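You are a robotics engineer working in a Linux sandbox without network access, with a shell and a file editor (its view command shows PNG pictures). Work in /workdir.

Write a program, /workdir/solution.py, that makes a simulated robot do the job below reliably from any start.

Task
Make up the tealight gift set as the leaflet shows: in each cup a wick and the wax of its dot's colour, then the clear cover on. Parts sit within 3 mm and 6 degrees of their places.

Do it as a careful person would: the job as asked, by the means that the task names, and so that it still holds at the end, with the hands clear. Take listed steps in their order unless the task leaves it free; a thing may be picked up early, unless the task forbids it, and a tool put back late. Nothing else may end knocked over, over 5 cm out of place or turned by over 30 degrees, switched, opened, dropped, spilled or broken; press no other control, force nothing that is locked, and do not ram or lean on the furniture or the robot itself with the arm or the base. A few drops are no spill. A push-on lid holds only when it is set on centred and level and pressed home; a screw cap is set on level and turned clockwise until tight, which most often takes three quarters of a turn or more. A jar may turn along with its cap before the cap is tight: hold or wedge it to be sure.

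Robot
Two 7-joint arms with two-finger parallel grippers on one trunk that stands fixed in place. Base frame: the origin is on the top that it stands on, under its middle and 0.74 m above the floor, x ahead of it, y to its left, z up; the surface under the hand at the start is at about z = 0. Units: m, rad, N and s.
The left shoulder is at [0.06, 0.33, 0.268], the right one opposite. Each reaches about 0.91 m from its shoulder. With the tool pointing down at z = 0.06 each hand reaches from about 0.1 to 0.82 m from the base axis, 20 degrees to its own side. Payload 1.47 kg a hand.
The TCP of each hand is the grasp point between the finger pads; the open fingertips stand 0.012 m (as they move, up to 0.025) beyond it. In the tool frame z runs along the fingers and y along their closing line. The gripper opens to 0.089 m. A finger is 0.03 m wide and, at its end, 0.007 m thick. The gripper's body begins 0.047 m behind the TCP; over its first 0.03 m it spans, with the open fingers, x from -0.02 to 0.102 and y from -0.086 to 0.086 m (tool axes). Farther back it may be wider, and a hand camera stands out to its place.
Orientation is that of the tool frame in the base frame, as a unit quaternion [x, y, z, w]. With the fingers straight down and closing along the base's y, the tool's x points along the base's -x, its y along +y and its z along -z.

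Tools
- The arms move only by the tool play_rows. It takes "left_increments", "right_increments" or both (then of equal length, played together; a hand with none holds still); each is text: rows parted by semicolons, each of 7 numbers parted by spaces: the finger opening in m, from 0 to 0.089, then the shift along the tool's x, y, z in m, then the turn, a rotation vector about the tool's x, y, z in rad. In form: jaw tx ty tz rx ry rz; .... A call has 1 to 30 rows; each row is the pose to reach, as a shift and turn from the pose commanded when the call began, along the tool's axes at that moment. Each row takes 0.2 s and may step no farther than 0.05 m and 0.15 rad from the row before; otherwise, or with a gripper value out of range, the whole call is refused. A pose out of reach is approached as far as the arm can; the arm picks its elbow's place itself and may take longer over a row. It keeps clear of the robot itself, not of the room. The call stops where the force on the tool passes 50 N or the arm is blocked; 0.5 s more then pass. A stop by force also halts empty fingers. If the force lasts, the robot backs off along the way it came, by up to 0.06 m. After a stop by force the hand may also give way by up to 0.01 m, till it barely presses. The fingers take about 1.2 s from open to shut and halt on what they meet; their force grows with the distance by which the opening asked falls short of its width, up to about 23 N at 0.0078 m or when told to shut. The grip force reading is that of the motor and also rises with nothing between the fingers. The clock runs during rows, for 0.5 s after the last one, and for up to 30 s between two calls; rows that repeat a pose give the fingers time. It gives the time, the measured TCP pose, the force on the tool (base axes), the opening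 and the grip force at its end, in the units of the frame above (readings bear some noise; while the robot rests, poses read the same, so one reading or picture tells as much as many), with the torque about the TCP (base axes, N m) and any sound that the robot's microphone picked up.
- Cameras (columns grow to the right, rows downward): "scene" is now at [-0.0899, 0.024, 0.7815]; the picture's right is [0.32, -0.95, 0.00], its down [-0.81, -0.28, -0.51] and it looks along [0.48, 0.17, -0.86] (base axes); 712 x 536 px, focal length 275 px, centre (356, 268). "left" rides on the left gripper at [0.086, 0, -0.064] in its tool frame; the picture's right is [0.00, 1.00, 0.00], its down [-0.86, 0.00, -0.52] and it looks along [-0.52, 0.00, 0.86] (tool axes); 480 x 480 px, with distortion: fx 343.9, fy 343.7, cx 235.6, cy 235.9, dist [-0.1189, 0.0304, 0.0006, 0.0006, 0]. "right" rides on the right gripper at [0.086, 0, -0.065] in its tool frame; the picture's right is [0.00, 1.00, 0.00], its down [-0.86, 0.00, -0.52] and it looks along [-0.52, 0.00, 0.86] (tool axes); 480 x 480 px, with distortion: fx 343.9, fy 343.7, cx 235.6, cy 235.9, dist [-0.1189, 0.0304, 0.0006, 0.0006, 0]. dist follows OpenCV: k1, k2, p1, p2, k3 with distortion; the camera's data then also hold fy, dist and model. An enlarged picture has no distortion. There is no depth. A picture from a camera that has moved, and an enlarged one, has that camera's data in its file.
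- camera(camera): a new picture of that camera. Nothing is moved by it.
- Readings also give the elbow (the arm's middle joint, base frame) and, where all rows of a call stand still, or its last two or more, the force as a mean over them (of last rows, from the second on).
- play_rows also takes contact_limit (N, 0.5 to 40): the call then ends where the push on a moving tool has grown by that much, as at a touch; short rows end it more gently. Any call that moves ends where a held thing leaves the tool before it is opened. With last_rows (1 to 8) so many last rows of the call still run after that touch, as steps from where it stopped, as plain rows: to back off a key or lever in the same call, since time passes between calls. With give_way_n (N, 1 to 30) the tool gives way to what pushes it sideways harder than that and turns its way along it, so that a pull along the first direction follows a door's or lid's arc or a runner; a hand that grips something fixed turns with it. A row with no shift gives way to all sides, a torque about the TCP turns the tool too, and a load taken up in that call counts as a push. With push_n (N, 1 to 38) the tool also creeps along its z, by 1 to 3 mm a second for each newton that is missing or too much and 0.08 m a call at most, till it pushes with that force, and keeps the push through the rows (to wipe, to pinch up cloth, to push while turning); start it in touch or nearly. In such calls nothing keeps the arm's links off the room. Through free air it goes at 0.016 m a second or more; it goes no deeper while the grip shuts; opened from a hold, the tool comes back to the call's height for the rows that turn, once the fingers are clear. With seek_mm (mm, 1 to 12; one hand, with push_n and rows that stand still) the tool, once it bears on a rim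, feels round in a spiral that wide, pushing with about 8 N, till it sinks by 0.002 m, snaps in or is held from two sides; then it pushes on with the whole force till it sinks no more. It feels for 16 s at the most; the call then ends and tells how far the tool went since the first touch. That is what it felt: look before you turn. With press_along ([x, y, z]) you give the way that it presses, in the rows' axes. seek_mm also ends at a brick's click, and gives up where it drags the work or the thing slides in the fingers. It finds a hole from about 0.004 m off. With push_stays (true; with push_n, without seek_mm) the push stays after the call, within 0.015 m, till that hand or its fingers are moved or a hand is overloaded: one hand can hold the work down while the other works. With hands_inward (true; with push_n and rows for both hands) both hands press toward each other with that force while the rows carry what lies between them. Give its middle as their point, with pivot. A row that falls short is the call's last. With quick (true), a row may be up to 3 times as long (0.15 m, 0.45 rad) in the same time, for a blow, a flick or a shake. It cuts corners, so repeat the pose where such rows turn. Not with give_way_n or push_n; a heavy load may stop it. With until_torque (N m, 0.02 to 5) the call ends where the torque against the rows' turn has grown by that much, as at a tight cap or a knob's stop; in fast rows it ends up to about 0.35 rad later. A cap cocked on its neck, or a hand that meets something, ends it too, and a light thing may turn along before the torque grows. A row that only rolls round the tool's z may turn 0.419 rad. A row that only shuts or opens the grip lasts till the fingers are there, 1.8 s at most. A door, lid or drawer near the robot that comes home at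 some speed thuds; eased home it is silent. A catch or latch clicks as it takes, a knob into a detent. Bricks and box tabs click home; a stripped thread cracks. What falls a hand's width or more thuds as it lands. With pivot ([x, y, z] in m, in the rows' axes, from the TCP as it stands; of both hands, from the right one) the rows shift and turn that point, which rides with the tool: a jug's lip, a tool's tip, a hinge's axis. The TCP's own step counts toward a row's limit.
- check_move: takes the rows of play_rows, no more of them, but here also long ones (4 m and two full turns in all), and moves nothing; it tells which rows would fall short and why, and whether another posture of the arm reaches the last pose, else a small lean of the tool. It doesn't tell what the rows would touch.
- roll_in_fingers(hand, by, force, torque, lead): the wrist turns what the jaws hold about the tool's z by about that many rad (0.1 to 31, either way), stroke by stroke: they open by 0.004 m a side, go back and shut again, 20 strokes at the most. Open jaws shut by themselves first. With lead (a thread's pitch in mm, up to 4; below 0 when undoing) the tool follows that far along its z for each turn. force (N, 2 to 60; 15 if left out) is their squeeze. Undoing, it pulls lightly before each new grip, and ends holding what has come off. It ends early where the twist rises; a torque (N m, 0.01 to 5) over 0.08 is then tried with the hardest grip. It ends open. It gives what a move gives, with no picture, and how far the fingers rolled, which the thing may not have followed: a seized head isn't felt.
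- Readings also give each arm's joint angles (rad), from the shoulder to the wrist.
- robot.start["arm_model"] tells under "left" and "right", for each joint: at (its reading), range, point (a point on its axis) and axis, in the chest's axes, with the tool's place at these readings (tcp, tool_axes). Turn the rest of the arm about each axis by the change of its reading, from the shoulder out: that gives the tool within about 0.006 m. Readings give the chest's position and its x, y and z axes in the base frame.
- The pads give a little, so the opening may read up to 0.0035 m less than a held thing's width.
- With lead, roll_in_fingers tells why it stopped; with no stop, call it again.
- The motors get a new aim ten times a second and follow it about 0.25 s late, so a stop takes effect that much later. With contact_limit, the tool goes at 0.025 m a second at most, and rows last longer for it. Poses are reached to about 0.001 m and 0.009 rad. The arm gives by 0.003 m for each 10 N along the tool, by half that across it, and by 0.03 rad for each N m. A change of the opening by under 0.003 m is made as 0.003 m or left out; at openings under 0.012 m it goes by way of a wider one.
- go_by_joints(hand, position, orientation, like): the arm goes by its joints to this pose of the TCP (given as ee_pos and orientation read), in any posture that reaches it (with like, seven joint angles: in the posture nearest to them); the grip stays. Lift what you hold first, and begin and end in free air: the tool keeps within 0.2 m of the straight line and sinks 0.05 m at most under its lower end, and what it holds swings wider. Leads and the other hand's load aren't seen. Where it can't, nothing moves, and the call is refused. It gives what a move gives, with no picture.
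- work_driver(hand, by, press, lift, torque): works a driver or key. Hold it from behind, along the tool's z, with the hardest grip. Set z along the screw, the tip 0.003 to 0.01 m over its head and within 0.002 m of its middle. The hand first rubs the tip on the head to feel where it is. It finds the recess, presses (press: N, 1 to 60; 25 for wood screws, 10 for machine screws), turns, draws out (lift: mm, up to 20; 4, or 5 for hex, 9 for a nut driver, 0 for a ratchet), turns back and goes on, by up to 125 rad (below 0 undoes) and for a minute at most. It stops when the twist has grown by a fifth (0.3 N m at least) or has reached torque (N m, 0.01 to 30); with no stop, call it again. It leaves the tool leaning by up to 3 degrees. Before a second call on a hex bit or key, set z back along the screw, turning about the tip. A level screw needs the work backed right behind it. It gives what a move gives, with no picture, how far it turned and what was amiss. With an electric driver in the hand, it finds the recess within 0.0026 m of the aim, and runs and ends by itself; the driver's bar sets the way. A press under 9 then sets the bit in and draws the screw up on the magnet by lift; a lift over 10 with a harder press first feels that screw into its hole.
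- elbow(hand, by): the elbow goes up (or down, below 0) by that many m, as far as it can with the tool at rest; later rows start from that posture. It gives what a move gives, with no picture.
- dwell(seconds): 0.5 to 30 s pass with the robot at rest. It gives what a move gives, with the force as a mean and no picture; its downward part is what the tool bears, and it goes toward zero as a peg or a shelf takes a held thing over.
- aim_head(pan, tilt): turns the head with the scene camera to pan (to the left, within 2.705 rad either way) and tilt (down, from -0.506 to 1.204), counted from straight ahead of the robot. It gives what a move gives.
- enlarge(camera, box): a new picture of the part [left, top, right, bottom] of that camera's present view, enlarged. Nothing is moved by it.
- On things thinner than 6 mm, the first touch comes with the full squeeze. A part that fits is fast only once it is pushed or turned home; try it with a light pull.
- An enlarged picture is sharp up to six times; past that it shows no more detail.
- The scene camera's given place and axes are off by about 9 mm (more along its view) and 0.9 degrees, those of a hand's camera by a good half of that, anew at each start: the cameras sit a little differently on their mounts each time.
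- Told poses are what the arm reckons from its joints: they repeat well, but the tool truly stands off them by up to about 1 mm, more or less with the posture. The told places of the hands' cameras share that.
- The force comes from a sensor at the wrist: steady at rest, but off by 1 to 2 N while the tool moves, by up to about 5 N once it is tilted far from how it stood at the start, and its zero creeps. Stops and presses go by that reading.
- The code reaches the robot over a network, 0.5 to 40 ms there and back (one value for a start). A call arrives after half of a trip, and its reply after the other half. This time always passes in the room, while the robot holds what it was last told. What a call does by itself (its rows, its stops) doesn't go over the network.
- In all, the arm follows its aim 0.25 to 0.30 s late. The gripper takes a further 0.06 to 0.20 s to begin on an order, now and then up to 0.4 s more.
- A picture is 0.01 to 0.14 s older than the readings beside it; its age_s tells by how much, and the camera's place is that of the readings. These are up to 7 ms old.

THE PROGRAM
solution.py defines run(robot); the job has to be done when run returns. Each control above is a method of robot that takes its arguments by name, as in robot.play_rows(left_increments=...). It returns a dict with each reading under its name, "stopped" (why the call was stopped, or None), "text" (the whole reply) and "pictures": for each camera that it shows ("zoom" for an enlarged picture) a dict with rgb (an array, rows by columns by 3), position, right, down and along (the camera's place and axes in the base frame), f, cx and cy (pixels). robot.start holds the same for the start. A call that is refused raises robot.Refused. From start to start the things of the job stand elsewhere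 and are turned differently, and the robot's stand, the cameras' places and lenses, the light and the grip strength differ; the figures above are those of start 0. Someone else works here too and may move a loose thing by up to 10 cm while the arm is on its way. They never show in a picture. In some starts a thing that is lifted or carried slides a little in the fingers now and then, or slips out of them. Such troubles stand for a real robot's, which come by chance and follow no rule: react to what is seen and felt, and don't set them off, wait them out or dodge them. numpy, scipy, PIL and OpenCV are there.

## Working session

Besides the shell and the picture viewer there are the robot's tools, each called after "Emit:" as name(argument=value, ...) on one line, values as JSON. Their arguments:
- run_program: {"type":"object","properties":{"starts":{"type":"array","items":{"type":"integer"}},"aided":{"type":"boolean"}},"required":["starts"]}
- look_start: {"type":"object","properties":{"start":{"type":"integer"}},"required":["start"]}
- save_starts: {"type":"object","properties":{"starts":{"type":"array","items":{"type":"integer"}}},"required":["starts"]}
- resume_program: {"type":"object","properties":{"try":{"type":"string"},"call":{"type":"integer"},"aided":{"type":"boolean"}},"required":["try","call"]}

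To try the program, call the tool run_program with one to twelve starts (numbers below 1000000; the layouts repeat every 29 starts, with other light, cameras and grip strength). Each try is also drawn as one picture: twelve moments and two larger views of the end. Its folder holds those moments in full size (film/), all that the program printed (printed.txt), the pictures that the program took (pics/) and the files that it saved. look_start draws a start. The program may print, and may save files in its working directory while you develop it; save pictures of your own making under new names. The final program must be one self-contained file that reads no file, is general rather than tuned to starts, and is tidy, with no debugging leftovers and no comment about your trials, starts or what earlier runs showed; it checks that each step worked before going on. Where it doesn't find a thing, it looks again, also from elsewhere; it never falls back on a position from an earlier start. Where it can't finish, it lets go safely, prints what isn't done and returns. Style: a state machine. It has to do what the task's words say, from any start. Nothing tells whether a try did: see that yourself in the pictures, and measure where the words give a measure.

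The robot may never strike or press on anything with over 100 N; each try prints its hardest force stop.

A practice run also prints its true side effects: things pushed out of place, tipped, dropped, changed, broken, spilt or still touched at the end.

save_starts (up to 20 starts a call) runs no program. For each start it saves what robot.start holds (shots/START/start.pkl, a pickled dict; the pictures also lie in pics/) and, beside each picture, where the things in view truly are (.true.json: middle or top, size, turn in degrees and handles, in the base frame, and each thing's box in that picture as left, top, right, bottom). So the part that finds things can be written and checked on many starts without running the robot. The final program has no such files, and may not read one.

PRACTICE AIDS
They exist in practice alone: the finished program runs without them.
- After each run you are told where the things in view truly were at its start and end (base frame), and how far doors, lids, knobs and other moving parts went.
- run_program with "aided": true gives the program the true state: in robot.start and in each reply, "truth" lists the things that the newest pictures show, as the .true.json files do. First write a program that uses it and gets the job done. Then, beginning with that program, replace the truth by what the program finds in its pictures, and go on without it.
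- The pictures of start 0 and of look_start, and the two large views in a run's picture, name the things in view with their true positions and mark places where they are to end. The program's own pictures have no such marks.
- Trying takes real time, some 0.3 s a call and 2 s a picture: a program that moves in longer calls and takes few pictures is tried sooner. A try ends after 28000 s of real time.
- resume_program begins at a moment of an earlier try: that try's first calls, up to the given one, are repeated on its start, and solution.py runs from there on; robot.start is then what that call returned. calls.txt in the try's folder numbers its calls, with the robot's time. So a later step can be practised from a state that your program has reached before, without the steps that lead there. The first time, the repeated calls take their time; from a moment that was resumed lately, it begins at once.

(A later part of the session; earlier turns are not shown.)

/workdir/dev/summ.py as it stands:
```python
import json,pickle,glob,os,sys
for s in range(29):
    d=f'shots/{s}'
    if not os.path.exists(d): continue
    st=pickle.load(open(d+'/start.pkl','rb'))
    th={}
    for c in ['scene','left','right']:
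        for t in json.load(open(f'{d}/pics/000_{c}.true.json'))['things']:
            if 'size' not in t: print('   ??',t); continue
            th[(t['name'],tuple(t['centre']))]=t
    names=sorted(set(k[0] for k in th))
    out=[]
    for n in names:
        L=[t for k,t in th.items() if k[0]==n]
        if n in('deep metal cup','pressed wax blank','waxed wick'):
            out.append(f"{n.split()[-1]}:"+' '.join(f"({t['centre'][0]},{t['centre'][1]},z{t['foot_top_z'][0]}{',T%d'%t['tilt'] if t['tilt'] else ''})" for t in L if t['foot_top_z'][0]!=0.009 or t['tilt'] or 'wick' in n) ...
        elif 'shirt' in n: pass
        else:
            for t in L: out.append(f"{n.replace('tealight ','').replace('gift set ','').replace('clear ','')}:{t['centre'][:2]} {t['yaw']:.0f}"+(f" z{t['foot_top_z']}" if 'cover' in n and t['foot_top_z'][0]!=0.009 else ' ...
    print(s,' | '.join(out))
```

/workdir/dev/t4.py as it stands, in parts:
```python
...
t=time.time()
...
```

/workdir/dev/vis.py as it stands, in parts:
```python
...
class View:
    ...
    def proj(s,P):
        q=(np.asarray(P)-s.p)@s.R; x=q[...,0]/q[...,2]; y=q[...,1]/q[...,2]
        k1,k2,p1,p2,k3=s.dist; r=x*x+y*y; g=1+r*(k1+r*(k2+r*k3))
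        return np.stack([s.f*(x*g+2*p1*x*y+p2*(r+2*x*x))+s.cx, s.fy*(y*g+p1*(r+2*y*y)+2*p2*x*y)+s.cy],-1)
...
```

```bash
cd /workdir; python3 dev/summ.py; cat shots/0/pics/000_scene.true.json | python3 -m json.tool | head -80
```

```text
0 cover:[0.407, 0.074] 96 | cup board:[0.334, 0.502] -94 | cup: | leaflet:[0.59, 0.192] -87 | blank: | holder:[0.266, 0.274] -171 | wax board:[0.325, -0.035] -90 | wick:(0.443,0.575,z0.009)
1 cover:[0.401, -0.185] -90 | cup board:[0.325, 0.345] -90 | cup: | leaflet:[0.606, 0.092] -89 | blank:(0.299,-0.057,z-0.004,T28) (0.387,-0.03,z0.0) | holder:[0.248, 0.122] -6 | wax board:[0.325, -0.185] -90 | wick:(0.467,0.295,z-0.008,T99)
2 cover:[0.401, -0.085] -90 | cup board:[0.325, 0.445] -90 | cup:(0.353,0.307,z0.0) | leaflet:[0.589, 0.257] -88 | blank:(0.434,0.054,z-0.002,T16) | holder:[0.25, 0.185] 105 | wax board:[0.325, -0.085] -90
3 cover:[0.399, -0.18] -90 | cup board:[0.325, 0.345] -90 | cup:(0.428,0.23,z-0.003,T26) | leaflet:[0.592, 0.108] -97 | blank: | holder:[0.29, 0.075] -159 | wax board:[0.323, -0.181] -90
4 cover:[0.401, -0.085] -90 | cup board:[0.325, 0.445] -90 | cup:(0.413,0.303,z0.0) | leaflet:[0.596, 0.112] -89 | blank:(0.326,0.046,z-0.002,T22) | holder:[0.278, 0.197] -90 | wax board:[0.325, -0.085] -90
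5 cover:[0.401, -0.085] -90 | cup board:[0.325, 0.445] -90 | cup:(0.272,0.308,z0.0) (0.421,0.302,z0.0) | leaflet:[0.59, 0.233] -97 | blank:(0.288,0.043,z-0.003,T29) | holder:[0.323, 0.173] 159 | wax board:[0.325, -0.085] -90 | wick:(0.466,0.396,z-0.008,T99)
6 cover:[0.401, -0.085] -90 | cup board:[0.325, 0.445] -90 | cup: | leaflet:[0.579, 0.136] -93 | blank:(0.323,0.045,z-0.001,T23) | holder:[0.31, 0.192] -161 | wax board:[0.325, -0.085] -90
   ?? {'name': 'teal t-shirt', 'centre': [0.323, 0.734, 0.05], 'corners': [[0.236, 0.648, 0.071], [0.419, 0.631, 0.02], [0.404, 0.829, 0.009], [0.278, 0.852, 0.014]], 'top_z': 0.145, 'own_corners': [[0.423, 0.691, 0.006], [0.39, 0.709, 0.005], [0.42, 0.774, 0.035], [0.42, 0.759, 0.008]], 'lies_open': 0.12, 'neck': [0.265, 0.756, 0.082], 'box': [123, 197, 210, 231]}
   ?? {'name': 'teal t-shirt', 'centre': [0.323, 0.734, 0.05], 'corners': [[0.236, 0.648, 0.071], [0.419, 0.631, 0.02], [0.404, 0.829, 0.009], [0.278, 0.852, 0.014]], 'top_z': 0.145, 'own_corners': [[0.423, 0.691, 0.006], [0.39, 0.709, 0.005], [0.42, 0.774, 0.035], [0.42, 0.759, 0.008]], 'lies_open': 0.12, 'neck': [0.265, 0.756, 0.082]}
   ?? {'name': 'teal t-shirt', 'centre': [0.323, 0.734, 0.05], 'corners': [[0.236, 0.648, 0.071], [0.419, 0.631, 0.02], [0.404, 0.829, 0.009], [0.278, 0.852, 0.014]], 'top_z': 0.145, 'own_corners': [[0.423, 0.691, 0.006], [0.39, 0.709, 0.005], [0.42, 0.774, 0.035], [0.42, 0.759, 0.008]], 'lies_open': 0.12, 'neck': [0.265, 0.756, 0.082]}
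7 cover:[0.401, -0.085] -90 | cup board:[0.325, 0.445] -90 | cup: | leaflet:[0.593, 0.113] -85 | blank:(0.238,0.075,z0.0) | holder:[0.248, 0.232] 162 | wax board:[0.325, -0.085] -90 | wick:(0.413,0.554,z0.009) (0.445,0.484,z0.0)
8 cover:[0.401, -0.085] -90 | cup board:[0.329, 0.454] -95 | cup:(0.377,0.302,z0.0) | leaflet:[0.584, 0.196] -89 | blank: | holder:[0.343, 0.151] 42 | wax board:[0.325, -0.085] -90 | wick:(0.441,0.34,z0.0)
9 cover:[0.406, -0.21] 2 | cup board:[0.325, 0.345] -90 | cup:(0.385,0.208,z0.0) | leaflet:[0.594, 0.114] -97 | blank:(0.322,-0.035,z-0.003,T22) (0.431,-0.042,z-0.001,T22) | holder:[0.297, 0.11] -93 | wax board:[0.337, -0.167] -93
   ?? {'name': 'teal t-shirt', 'centre': [0.273, 0.784, 0.05], 'corners': [[0.186, 0.698, 0.071], [0.369, 0.681, 0.02], [0.354, 0.879, 0.009], [0.228, 0.902, 0.014]], 'top_z': 0.145, 'own_corners': [[0.373, 0.741, 0.006], [0.34, 0.759, 0.005], [0.37, 0.824, 0.035], [0.37, 0.809, 0.008]], 'lies_open': 0.12, 'neck': [0.215, 0.806, 0.082], 'box': [125, 225, 158, 261]}
   ?? {'name': 'teal t-shirt', 'centre': [0.273, 0.784, 0.05], 'corners': [[0.186, 0.698, 0.071], [0.369, 0.681, 0.02], [0.354, 0.879, 0.009], [0.228, 0.902, 0.014]], 'top_z': 0.145, 'own_corners': [[0.373, 0.741, 0.006], [0.34, 0.759, 0.005], [0.37, 0.824, 0.035], [0.37, 0.809, 0.008]], 'lies_open': 0.12, 'neck': [0.215, 0.806, 0.082], 'box': [198, 175, 387, 325]}
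   ?? {'name': 'teal t-shirt', 'centre': [0.273, 0.784, 0.05], 'corners': [[0.186, 0.698, 0.071], [0.369, 0.681, 0.02], [0.354, 0.879, 0.009], [0.228, 0.902, 0.014]], 'top_z': 0.145, 'own_corners': [[0.373, 0.741, 0.006], [0.34, 0.759, 0.005], [0.37, 0.824, 0.035], [0.37, 0.809, 0.008]], 'lies_open': 0.12, 'neck': [0.215, 0.806, 0.082]}
10 cover:[0.35, -0.026] -90 | cup:(0.167,0.378,z-0.004,T24) | blank: | holder:[0.193, 0.194] 167 | washing basket:[0.27, 0.79] -90 | wick:(0.359,0.571,z0.009) (0.375,0.613,z0.0) (0.22,0.6,z0.009) (0.255,0.625,z-0.002,T50)
11 cover:[0.34, 0.047] 89 | cup:(0.37,0.374,z-0.003,T20) | leaflet:[0.537, 0.282] -96 | blank:(0.262,0.093,z-0.001,T29) | holder:[0.244, 0.238] -84 | wick:(0.422,0.462,z-0.006,T99) (0.39,0.554,z0.009) (0.394,0.588,z0.009)
12 cover:[0.401, -0.085] -90 | cup board:[0.325, 0.445] -90 | cup: | leaflet:[0.61, 0.177] -89 | blank:(0.307,0.043,z-0.003,T29) | holder:[0.344, 0.185] 131 | wax board:[0.325, -0.085] -90
13 cover:[0.35, -0.077] -88 | cup board:[0.264, 0.448] -87 | cup:(0.253,0.329,z-0.002,T23) | leaflet:[0.532, 0.15] -94 | blank:(0.171,0.048,z-0.004,T24) (0.248,0.048,z-0.004,T29) | holder:[0.212, 0.187] 18 | wick:(0.394,0.536,z0.0) (0.391,0.419,z0.0)
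14 cover:[0.407, -0.054] -89 | cup board:[0.325, 0.445] -90 | cup:(0.406,0.325,z-0.001,T20) | leaflet:[0.563, 0.199] -92 | blank:(0.305,0.064,z0.0) | holder:[0.286, 0.203] 164 | wax board:[0.325, -0.085] -90 | wick:(0.37,0.531,z0.009) (0.47,0.466,z-0.008,T99)
15 cover:[0.412, 0.02] -90 | cup board:[0.323, 0.56] -89 | cup:(0.387,0.4,z0.0) | leaflet:[0.608, 0.354] -88 | blank:(0.345,0.158,z-0.001,T17) | holder:[0.338, 0.289] 164 | wax board:[0.336, 0.021] -90 | wick:(0.376,0.662,z0.009) (0.338,0.65,z0.009) (0.421,0.637,z0.009)
16 cover:[0.404, -0.04] -87 | cup board:[0.325, 0.445] -90 | cup:(0.369,0.311,z0.0) | leaflet:[0.585, 0.172] -93 | blank: | holder:[0.329, 0.188] 23 | wax board:[0.325, -0.085] -90 | wick:(0.541,0.526,z0.0)
17 cover:[0.425, -0.122] -15 | cup board:[0.333, 0.451] -90 | cup: | leaflet:[0.577, 0.158] -91 | blank: | holder:[0.276, 0.21] -37 | wax board:[0.326, -0.078] -93 | wick:(0.436,0.332,z0.0)
18 cover:[0.399, -0.066] -86 | cup board:[0.325, 0.445] -90 | cup: | leaflet:[0.571, 0.209] -94 | blank: | holder:[0.31, 0.187] -44 | wax board:[0.324, -0.071] -86 | wick:(0.465,0.5,z-0.008,T99)
19 cover:[0.397, -0.03] -90 | cup board:[0.319, 0.497] -85 | cup:(0.411,0.389,z-0.004,T26) | leaflet:[0.586, 0.306] -94 | blank:(0.346,0.118,z0.0) (0.259,0.106,z-0.002,T18) | holder:[0.302, 0.269] 165 | wax board:[0.321, -0.03] -90 | wick:(0.295,0.602,z0.009) (0.347,0.603,z0.009) (0.316,0.563,z0.009)
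20 cover:[0.407, -0.082] -91 | cup board:[0.317, 0.448] -88 | cup:(0.366,0.303,z0.0) | leaflet:[0.577, 0.212] -91 | blank: | holder:[0.288, 0.164] -170 | wax board:[0.331, -0.081] -91 | wick:(0.254,0.542,z0.009)
21 cover:[0.351, -0.035] -90 | cup board:[0.272, 0.503] -89 | cup: | leaflet:[0.545, 0.165] -95 | blank:(0.327,0.119,z0.0) | holder:[0.252, 0.283] 2 | wick:(0.254,0.603,z0.009) (0.335,0.609,z0.009) (0.301,0.611,z0.009)
22 cover:[0.351, -0.135] -90 | cup board:[0.275, 0.395] -90 | cup:(0.243,0.28,z-0.003,T27) (0.335,0.272,z-0.001,T18) | leaflet:[0.546, 0.134] -93 | blank:(0.347,0.02,z0.0) (0.172,-0.003,z-0.003,T20) (0.278,0.004,z0.0) | holder:[0.208, 0.141] 179 | wax board:[0.275, -0.135] -90 | wick:(0.394,0.31,z0.0)
23 cover:[0.401, -0.135] -90 | cup board:[0.326, 0.4] -83 | cup: | leaflet:[0.594, 0.126] -84 | blank: | holder:[0.265, 0.143] -86 | wax board:[0.325, -0.135] -90
   ?? {'name': 'teal t-shirt', 'centre': [0.323, 0.784, 0.05], 'corners': [[0.236, 0.698, 0.071], [0.418, 0.682, 0.02], [0.404, 0.879, 0.009], [0.277, 0.902, 0.014]], 'top_z': 0.145, 'own_corners': [[0.422, 0.741, 0.006], [0.39, 0.76, 0.005], [0.42, 0.824, 0.035], [0.42, 0.809, 0.008]], 'lies_open': 0.12, 'neck': [0.264, 0.806, 0.082], 'box': [178, 182, 196, 202]}
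   ?? {'name': 'teal t-shirt', 'centre': [0.323, 0.784, 0.05], 'corners': [[0.236, 0.698, 0.071], [0.418, 0.682, 0.02], [0.404, 0.879, 0.009], [0.277, 0.902, 0.014]], 'top_z': 0.145, 'own_corners': [[0.422, 0.741, 0.006], [0.39, 0.76, 0.005], [0.42, 0.824, 0.035], [0.42, 0.809, 0.008]], 'lies_open': 0.12, 'neck': [0.264, 0.806, 0.082], 'box': [195, 227, 366, 354]}
   ?? {'name': 'teal t-shirt', 'centre': [0.323, 0.784, 0.05], 'corners': [[0.236, 0.698, 0.071], [0.418, 0.682, 0.02], [0.404, 0.879, 0.009], [0.277, 0.902, 0.014]], 'top_z': 0.145, 'own_corners': [[0.422, 0.741, 0.006], [0.39, 0.76, 0.005], [0.42, 0.824, 0.035], [0.42, 0.809, 0.008]], 'lies_open': 0.12, 'neck': [0.264, 0.806, 0.082]}
24 cover:[0.401, -0.035] -90 | cup: | blank:(0.215,0.115,z0.0) | holder:[0.323, 0.299] -177 | wax board:[0.325, -0.035] -90 | wick:(0.375,0.62,z-0.009,T99) (0.21,0.627,z-0.002,T42) (0.333,0.604,z0.0) (0.405,0.56,z0.009)
25 cover:[0.351, -0.185] -90 | cup:(0.375,0.212,z0.0) | leaflet:[0.556, 0.106] -86 | blank:(0.16,-0.072,z-0.003,T30) | holder:[0.233, 0.089] -99 | wax board:[0.275, -0.185] -90
26 cover:[0.407, -0.062] -91 | cup board:[0.338, 0.356] -93 | cup: | leaflet:[0.582, 0.016] -87 | blank: | holder:[0.278, 0.145] -165 | wax board:[0.335, -0.178] -93
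   ?? {'name': 'teal t-shirt', 'centre': [0.323, 0.784, 0.05], 'corners': [[0.236, 0.698, 0.071], [0.419, 0.681, 0.02], [0.404, 0.879, 0.009], [0.278, 0.902, 0.014]], 'top_z': 0.145, 'own_corners': [[0.423, 0.741, 0.006], [0.39, 0.759, 0.005], [0.42, 0.824, 0.035], [0.42, 0.809, 0.008]], 'lies_open': 0.12, 'neck': [0.265, 0.806, 0.082], 'box': [111, 214, 131, 230]}
   ?? {'name': 'teal t-shirt', 'centre': [0.323, 0.784, 0.05], 'corners': [[0.236, 0.698, 0.071], [0.419, 0.681, 0.02], [0.404, 0.879, 0.009], [0.278, 0.902, 0.014]], 'top_z': 0.145, 'own_corners': [[0.423, 0.741, 0.006], [0.39, 0.759, 0.005], [0.42, 0.824, 0.035], [0.42, 0.809, 0.008]], 'lies_open': 0.12, 'neck': [0.265, 0.806, 0.082], 'box': [235, 82, 459, 287]}
   ?? {'name': 'teal t-shirt', 'centre': [0.323, 0.784, 0.05], 'corners': [[0.236, 0.698, 0.071], [0.419, 0.681, 0.02], [0.404, 0.879, 0.009], [0.278, 0.902, 0.014]], 'top_z': 0.145, 'own_corners': [[0.423, 0.741, 0.006], [0.39, 0.759, 0.005], [0.42, 0.824, 0.035], [0.42, 0.809, 0.008]], 'lies_open': 0.12, 'neck': [0.265, 0.806, 0.082]}
27 cover:[0.401, -0.035] -90 | cup: | blank: | holder:[0.276, 0.268] -17 | washing basket:[0.32, 0.79] -90 | wick:(0.374,0.593,z0.009) (0.439,0.452,z0.0) (0.341,0.584,z0.009) (0.411,0.615,z0.009)
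28 cover:[0.397, -0.175] -93 | cup:(0.254,0.231,z-0.002,T28) | leaflet:[0.594, 0.058] -89 | blank: | holder:[0.247, 0.05] 175 | wick:(0.261,0.424,z0.009) (0.207,0.431,z0.0) (0.271,0.454,z0.009)
{
    "time_s": 0.0,
    "things": [
        {
            "name": "tealight holder",
            "centre": [
                0.266,
                0.274,
                0.012
            ],
            "size": [
                0.22,
                0.074,
                0.024
            ],
            "yaw": -171.0,
            "tilt": 0,
            "foot_top_z": [
                0.0,
                0.024
            ],
            "box": [
                296,
                249,
                336,
                314
            ]
        },
        {
            "name": "deep metal cup",
            "centre": [
                0.265,
                0.42,
                0.019
            ],
            "size": [
                0.041,
                0.041,
                0.019
            ],
            "yaw": -14.0,
            "tilt": 0,
            "foot_top_z": [
                0.009,
                0.028
            ],
            "box": [
                268,
                258,
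                282,
                272
            ]
        },
        {
            "name": "pressed wax blank",
            "centre": [
                0.384,
                -0.086,
                0.021
            ],
            "size": [
                0.036,
                0.036,
                0.024
            ],
            "yaw": -100.0,
            "tilt": 0,
            "foot_top_z": [
                0.009,
                0.033
            ],
            "box": [
                431,
                272,
                444,
                286
            ]
        },
        {
            "name": "deep metal cup",
```

View /workdir/start0/pics/000_scene.png

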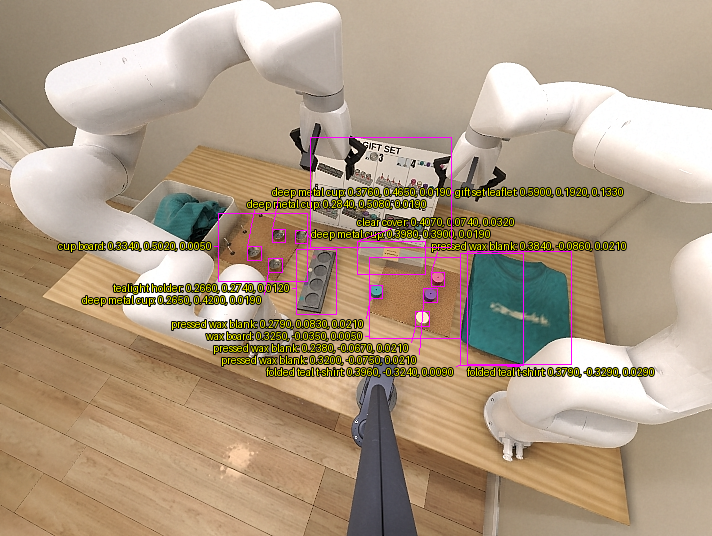

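```bash
cd /workdir; cat > dev/show.py <<'E'
import sys,pickle,cv2,numpy as np,glob
def load(s):
    return pickle.load(open(sorted(glob.glob(f'/workdir/runs/00[78]_start{s}/data.pkl'))[-1],'rb'))
def mont(ims,n,out='/workdir/dev/m.png',size=None):
    if size: ims=[cv2.resize(i,(size,size),interpolation=cv2.INTER_AREA) for i in ims]
    H=max(i.shape[0] for i in ims); W=max(i.shape[1] for i in ims)
    ims=[cv2.copyMakeBorder(i,0,H-i.shape[0],0,W-i.shape[1],0) for i in ims]
    while len(ims)%n: ims.append(np.zeros_like(ims[0]))
    cv2.imwrite(out,np.vstack([np.hstack(ims[i:i+n]) for i in range(0,len(ims),n)])[...,::-1])
if __name__=='__main__':
    D=load(sys.argv[1]); tags=sys.argv[2].split(',')
    mont([d['pic']['rgb'] for d in D['data'] if d['tag'] in tags],int(sys.argv[3]),size=int(sys.argv[4]) if len(sys.argv)>4 else None)
E
python3 dev/show.py 24 high,survey 4
```

```text
(no output)
```

View /workdir/dev/m.png

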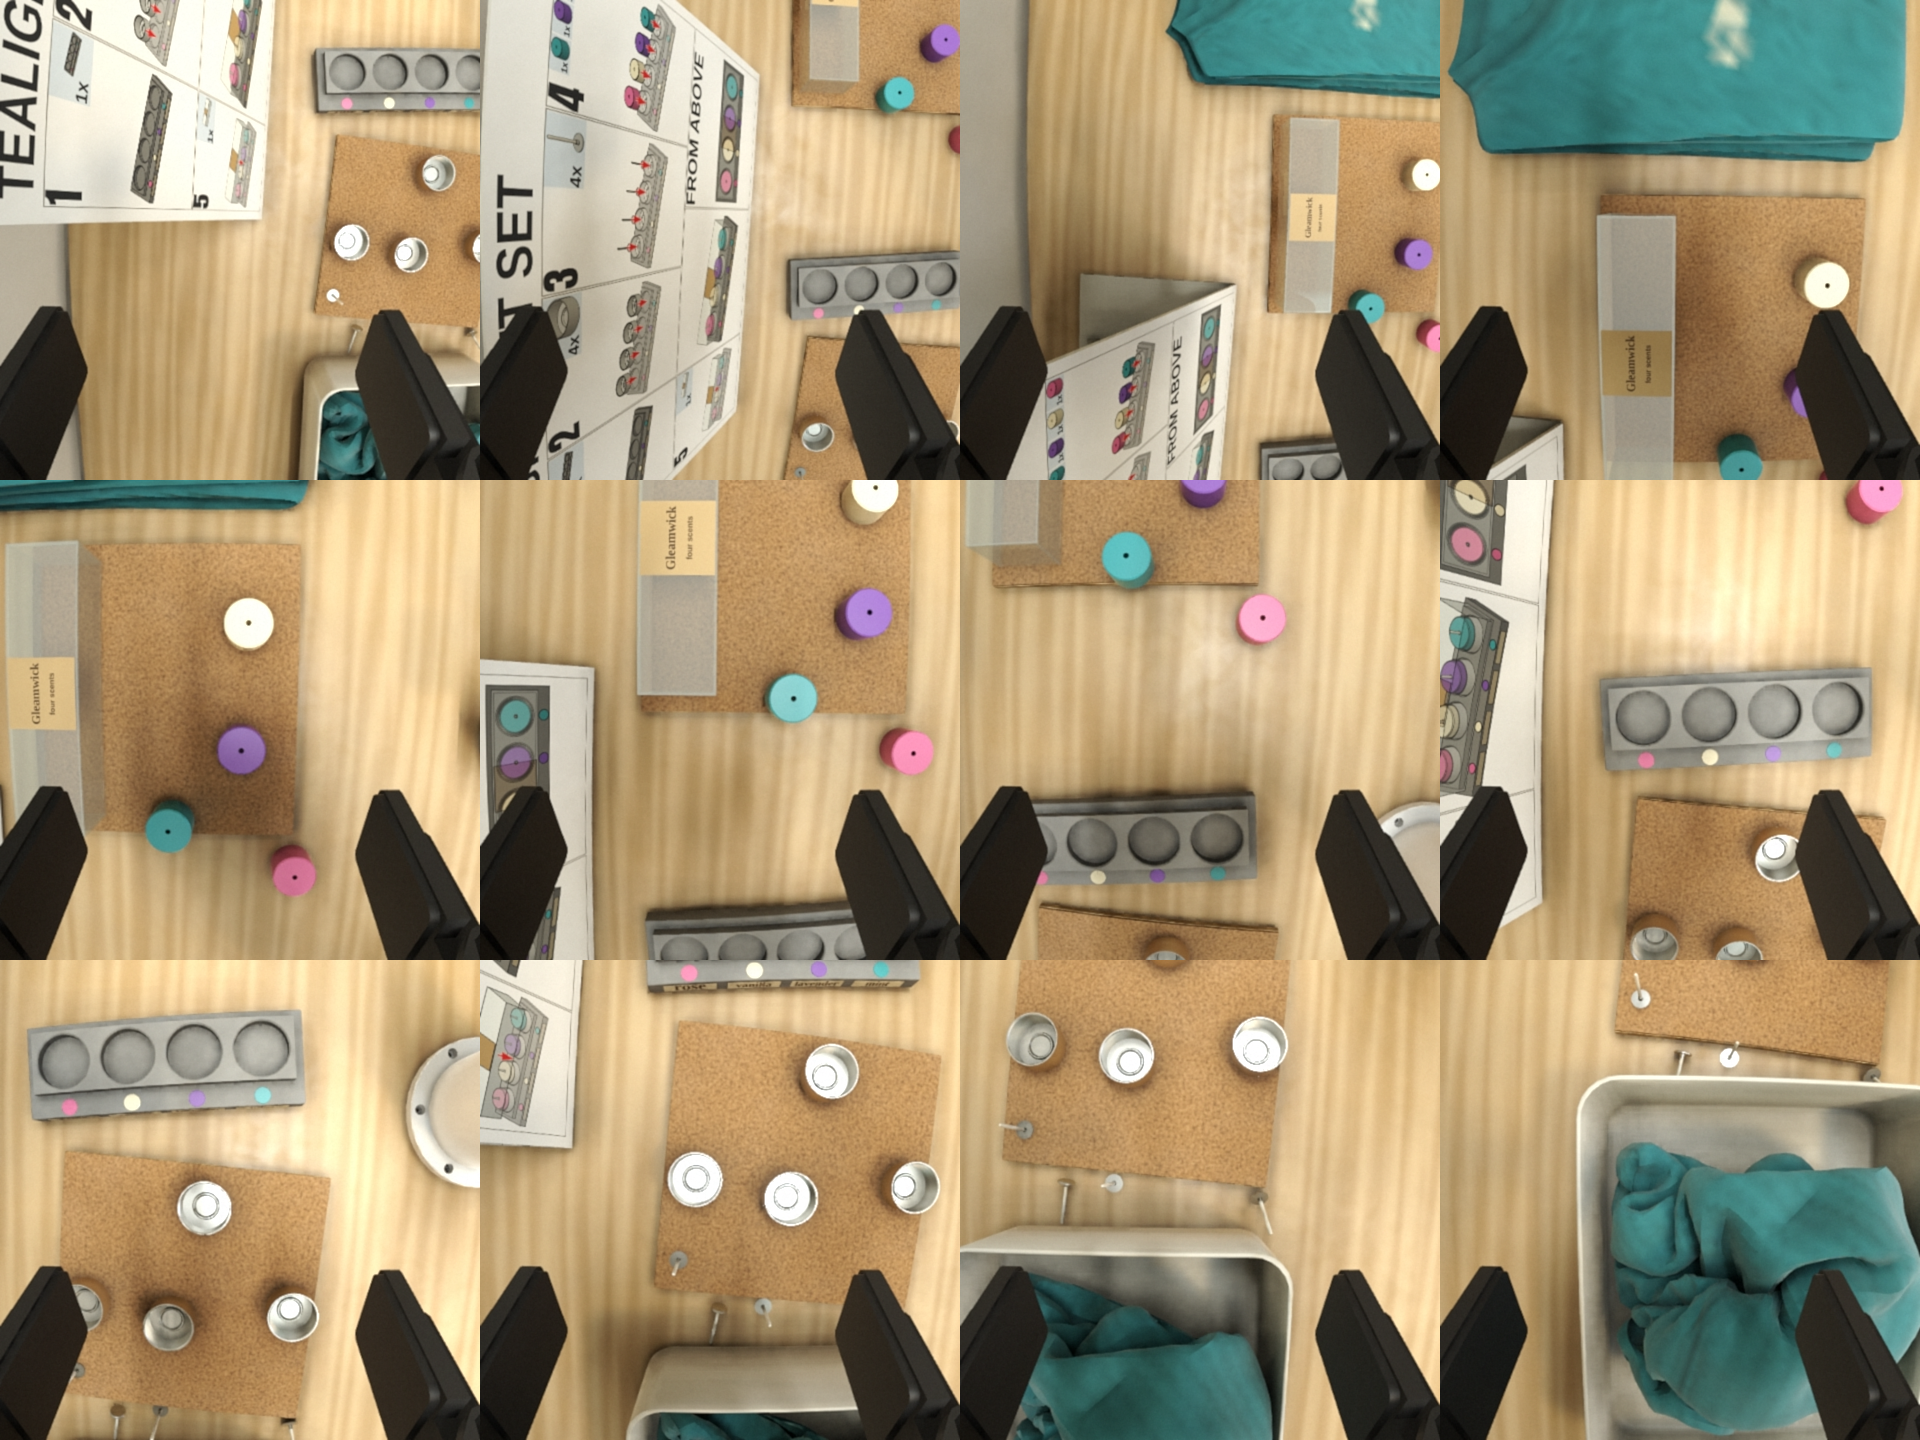

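```bash
cd /workdir; python3 - <<'E'
import sys; sys.path.insert(0,'dev')
from show import *
ims=[]
for s in [1,9,10,11,13,15,21,22,25,27,28]:
    D=load(s); v=[d['pic']['rgb'] for d in D['data'] if d['tag']=='survey']
    ims+=[v[i] for i in (1,3,5,6,7)]
mont(ims,10,size=200)
ims=[]
for s in [1,10,11,13,24,28]:
    D=load(s); v=[d for d in D['data'] if d['tag']=='part' and 'wick' in d['extra']['name'] and d['extra']['tilt']]
    print(s,[(d['extra']['centre'],d['extra']['tilt']) for d in v])
    ims+=[d['pic']['rgb'] for d in v]
mont(ims,6,out='dev/m2.png',size=320)
E
```

```text
1 [([0.467, 0.295, 0.004], 99), ([0.294, 0.475, 0.017], 49), ([0.294, 0.475, 0.017], 49), ([0.294, 0.475, 0.017], 49), ([0.251, 0.478, 0.019], 39), ([0.251, 0.478, 0.019], 39), ([0.251, 0.478, 0.019], 39)]
10 [([0.255, 0.625, 0.017], 50), ([0.255, 0.625, 0.017], 50), ([0.255, 0.625, 0.017], 50)]
11 [([0.422, 0.462, 0.004], 99)]
13 [([0.164, 0.573, 0.015], 64), ([0.164, 0.573, 0.015], 64), ([0.164, 0.573, 0.015], 64), ([0.256, 0.576, 0.018], 48), ([0.256, 0.576, 0.018], 48), ([0.256, 0.576, 0.018], 48)]
24 [([0.375, 0.62, 0.004], 99), ([0.375, 0.62, 0.004], 99), ([0.375, 0.62, 0.004], 99), ([0.21, 0.627, 0.018], 42), ([0.21, 0.627, 0.018], 42), ([0.21, 0.627, 0.018], 42)]
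28 [([0.24, 0.476, 0.018], 46), ([0.24, 0.476, 0.018], 46), ([0.24, 0.476, 0.018], 46)]
```

View /workdir/dev/m.png

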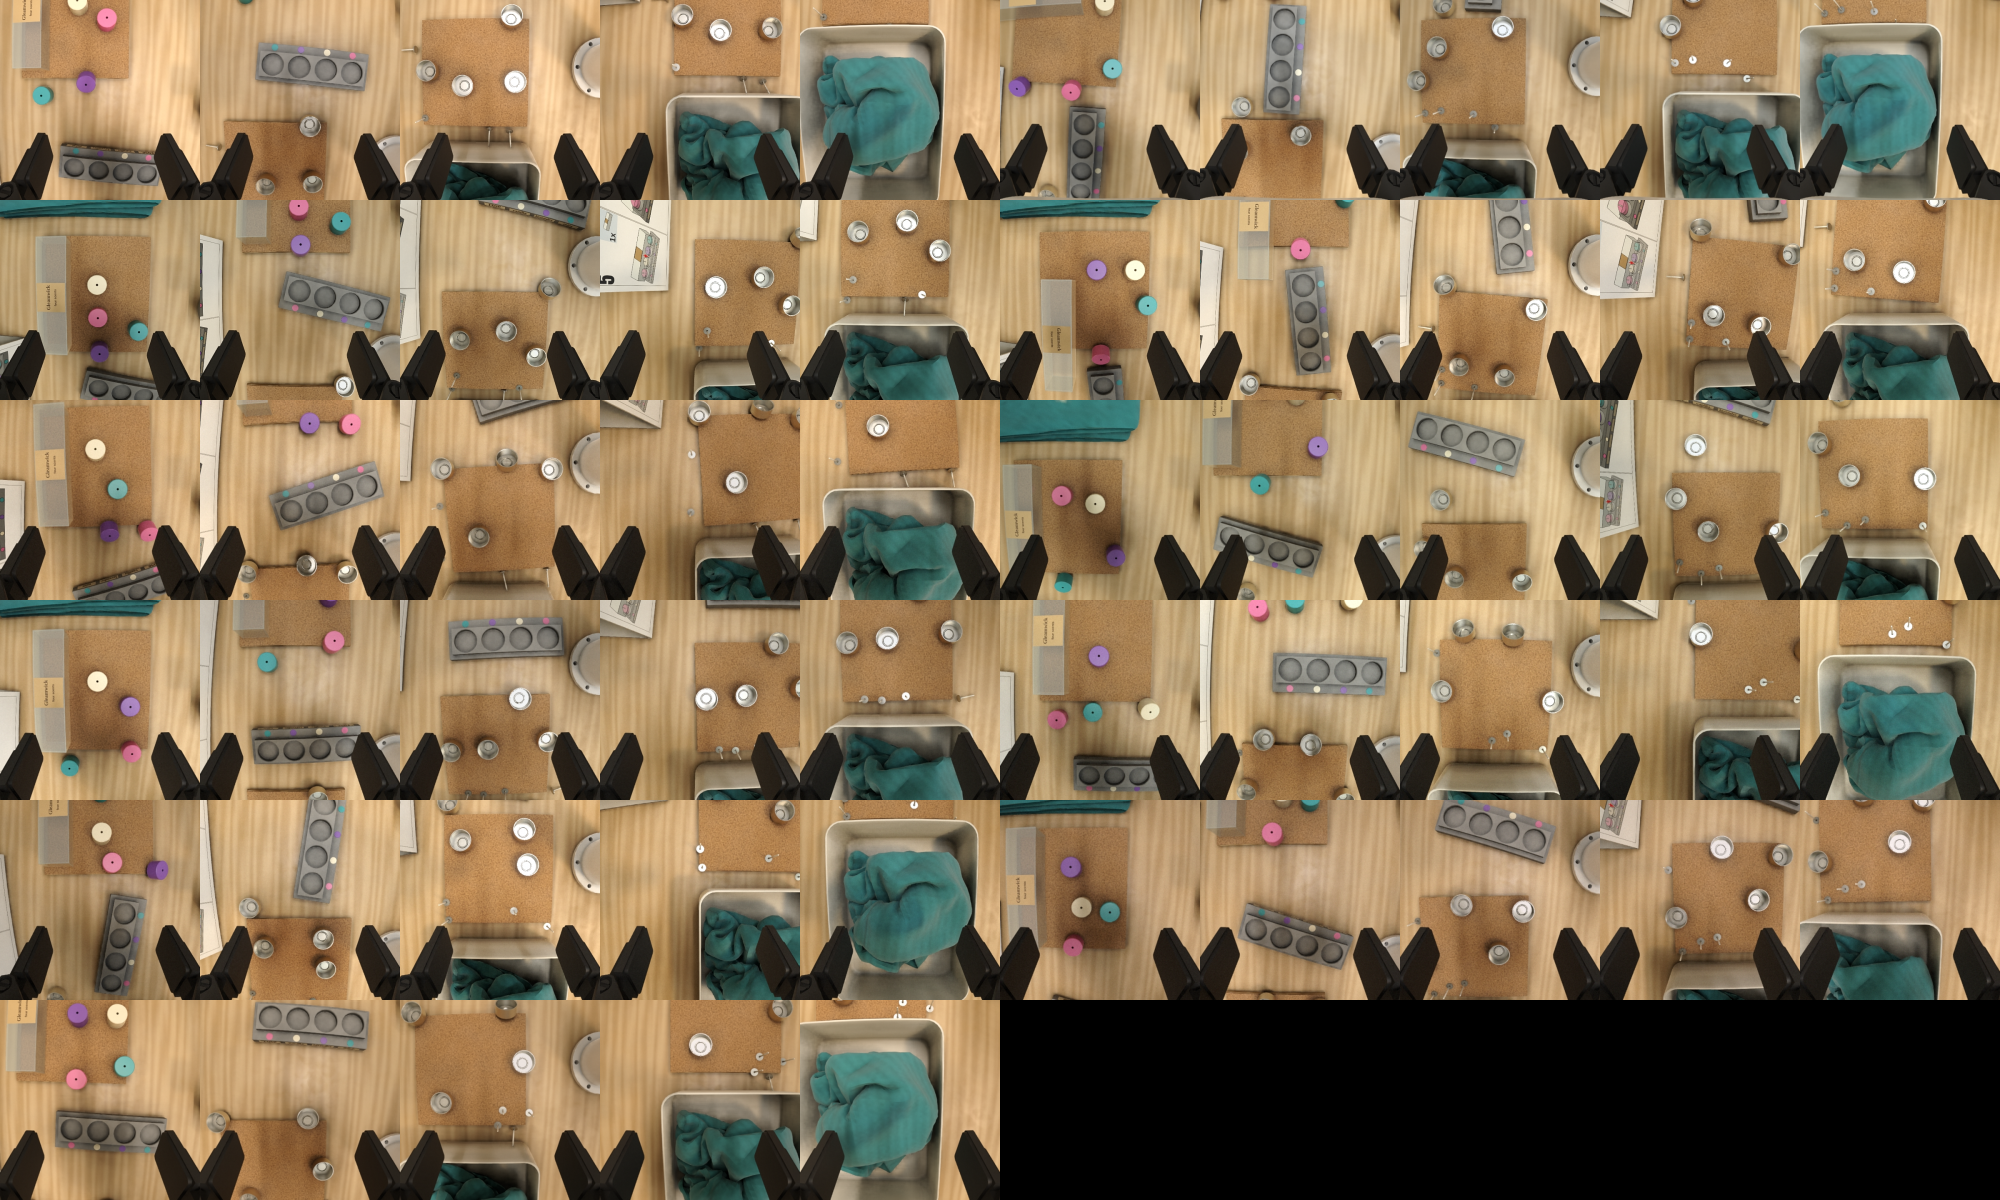

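View /workdir/dev/m2.png

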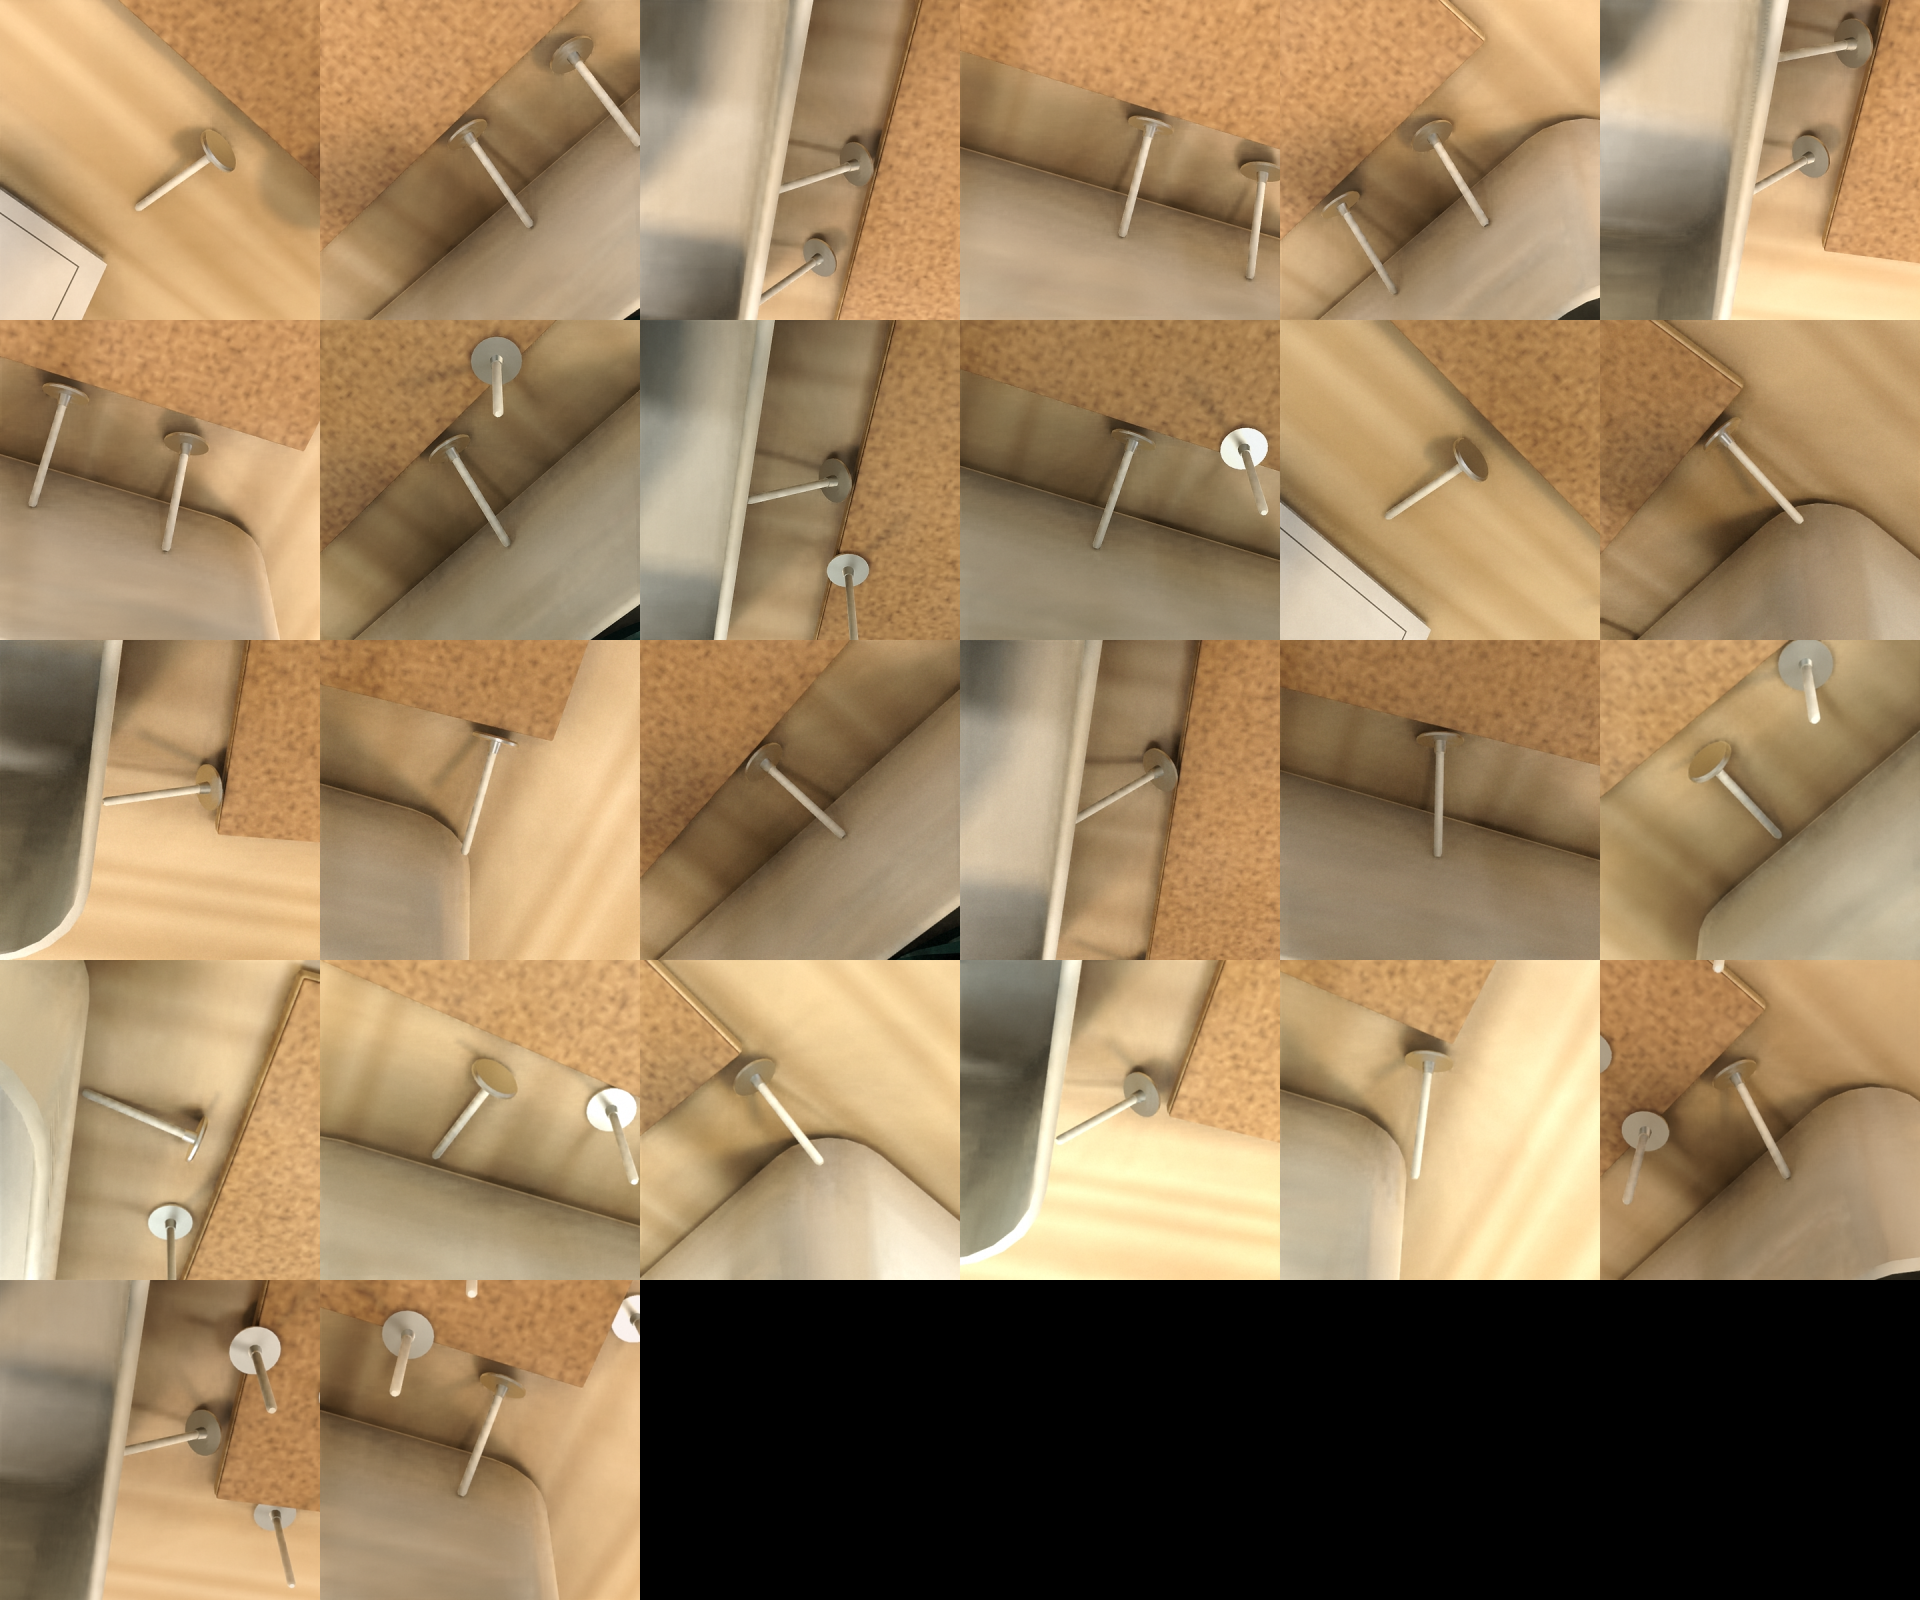

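```bash
cd /workdir; cat > dev/t5.py <<'E'
import sys; sys.path.insert(0,'dev')
from show import *
from vis import *
import matplotlib
E
python3 -c "import matplotlib; print(matplotlib.__version__)"; python3 - <<'E'
import sys; sys.path.insert(0,'dev')
from show import *
from vis import *
ims=[]
for s,ii in [(24,(1,4,7)),(9,(1,3,6)),(13,(1,5,7)),(15,(1,3,7))]:
    D=load(s) if False else __import__('show').load(s); v=[d['pic']['rgb'] for d in D['data'] if d['tag']=='survey']
    for i in ii:
        im=cv2.GaussianBlur(v[i].astype(np.float32),(0,0),1.0)+4
        u=np.log(im[...,0]/im[...,1]); w=np.log(im[...,1]/im[...,2])
        ims+=[v[i],np.dstack([np.clip(u*400+60,0,255)]*3).astype(np.uint8),np.dstack([np.clip(w*300+30,0,255)]*3).astype(np.uint8)]
mont(ims,9,size=222)
for s in [24,9,13,15,1]:
    D=__import__('show').load(s)
    H=[t for t in D['things'] if 'holder' in t['name']][0]
    out=[]
    for d in D['data']:
        if d['tag'] in('survey','cal','high'):
            V=View(d['pic']); yaw=np.radians(H['yaw'])
            P=np.array(H['centre'])+np.outer(np.linspace(-.09,.09,40),[np.cos(yaw),np.sin(yaw),0])+[0,0,0.008]
            uv=V.proj(P); ok=(uv>5).all(1)&(uv[:,0]<475)&(uv[:,1]<300)
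            if ok.sum()>15:
                px=V.img[uv[ok,1].astype(int),uv[ok,0].astype(int)]; m=np.median(px,0)
                out.append((int(m[1]),round(float(np.log(m[0]/m[1])),3),round(float(np.log(m[1]/m[2])),3)))
    print(s,out)
E
```

```text
24 [(163, 0.012, 0.068), (144, 0.019, 0.079), (152, 0.01, 0.077), (160, 0.012, 0.068), (126, 0.016, 0.088), (120, 0.038, 0.113), (109, 0.049, 0.101), (126, 0.025, 0.095), (122, 0.038, 0.106), (146, 0.019, 0.089), (138, 0.009, 0.079), (136, 0.032, 0.115)]
9 [(113, -0.007, 0.034), (126, -0.005, 0.028), (121, 0.0, 0.036), (114, 0.001, 0.033), (98, 0.001, 0.043), (73, 0.002, 0.073), (73, 0.024, 0.07), (99, 0.02, 0.064), (77, 0.017, 0.061), (102, 0.001, 0.04), (121, -0.006, 0.032), (73, 0.023, 0.075)]
13 [(118, 0.052, 0.099), (126, 0.049, 0.081), (91, 0.055, 0.096), (78, 0.032, 0.101), (83, 0.083, 0.089), (95, 0.058, 0.106), (77, 0.059, 0.116), (98, 0.047, 0.095), (117, 0.057, 0.087), (75, 0.064, 0.132)]
15 [(127, 0.014, 0.09), (126, 0.014, 0.091), (133, 0.014, 0.091), (133, 0.014, 0.083), (115, 0.014, 0.107), (105, 0.033, 0.13), (108, 0.046, 0.168), (105, 0.02, 0.119), (104, 0.032, 0.13), (110, 0.02, 0.12), (130, 0.017, 0.103), (109, 0.033, 0.136)]
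1 [(106, 0.035, 0.052), (111, 0.04, 0.051), (124, 0.039, 0.048), (99, 0.04, 0.056), (92, 0.061, 0.088), (90, 0.055, 0.085), (89, 0.063, 0.086), (91, 0.042, 0.069), (76, 0.057, 0.062), (113, 0.049, 0.062), (114, 0.043, 0.057), (97, 0.057, 0.081)]Traceback (most recent call last):
  File "<string>", line 1, in <module>
    import matplotlib; print(matplotlib.__version__)
    ^^^^^^^^^^^^^^^^^
ModuleNotFoundError: No module named 'matplotlib'
```

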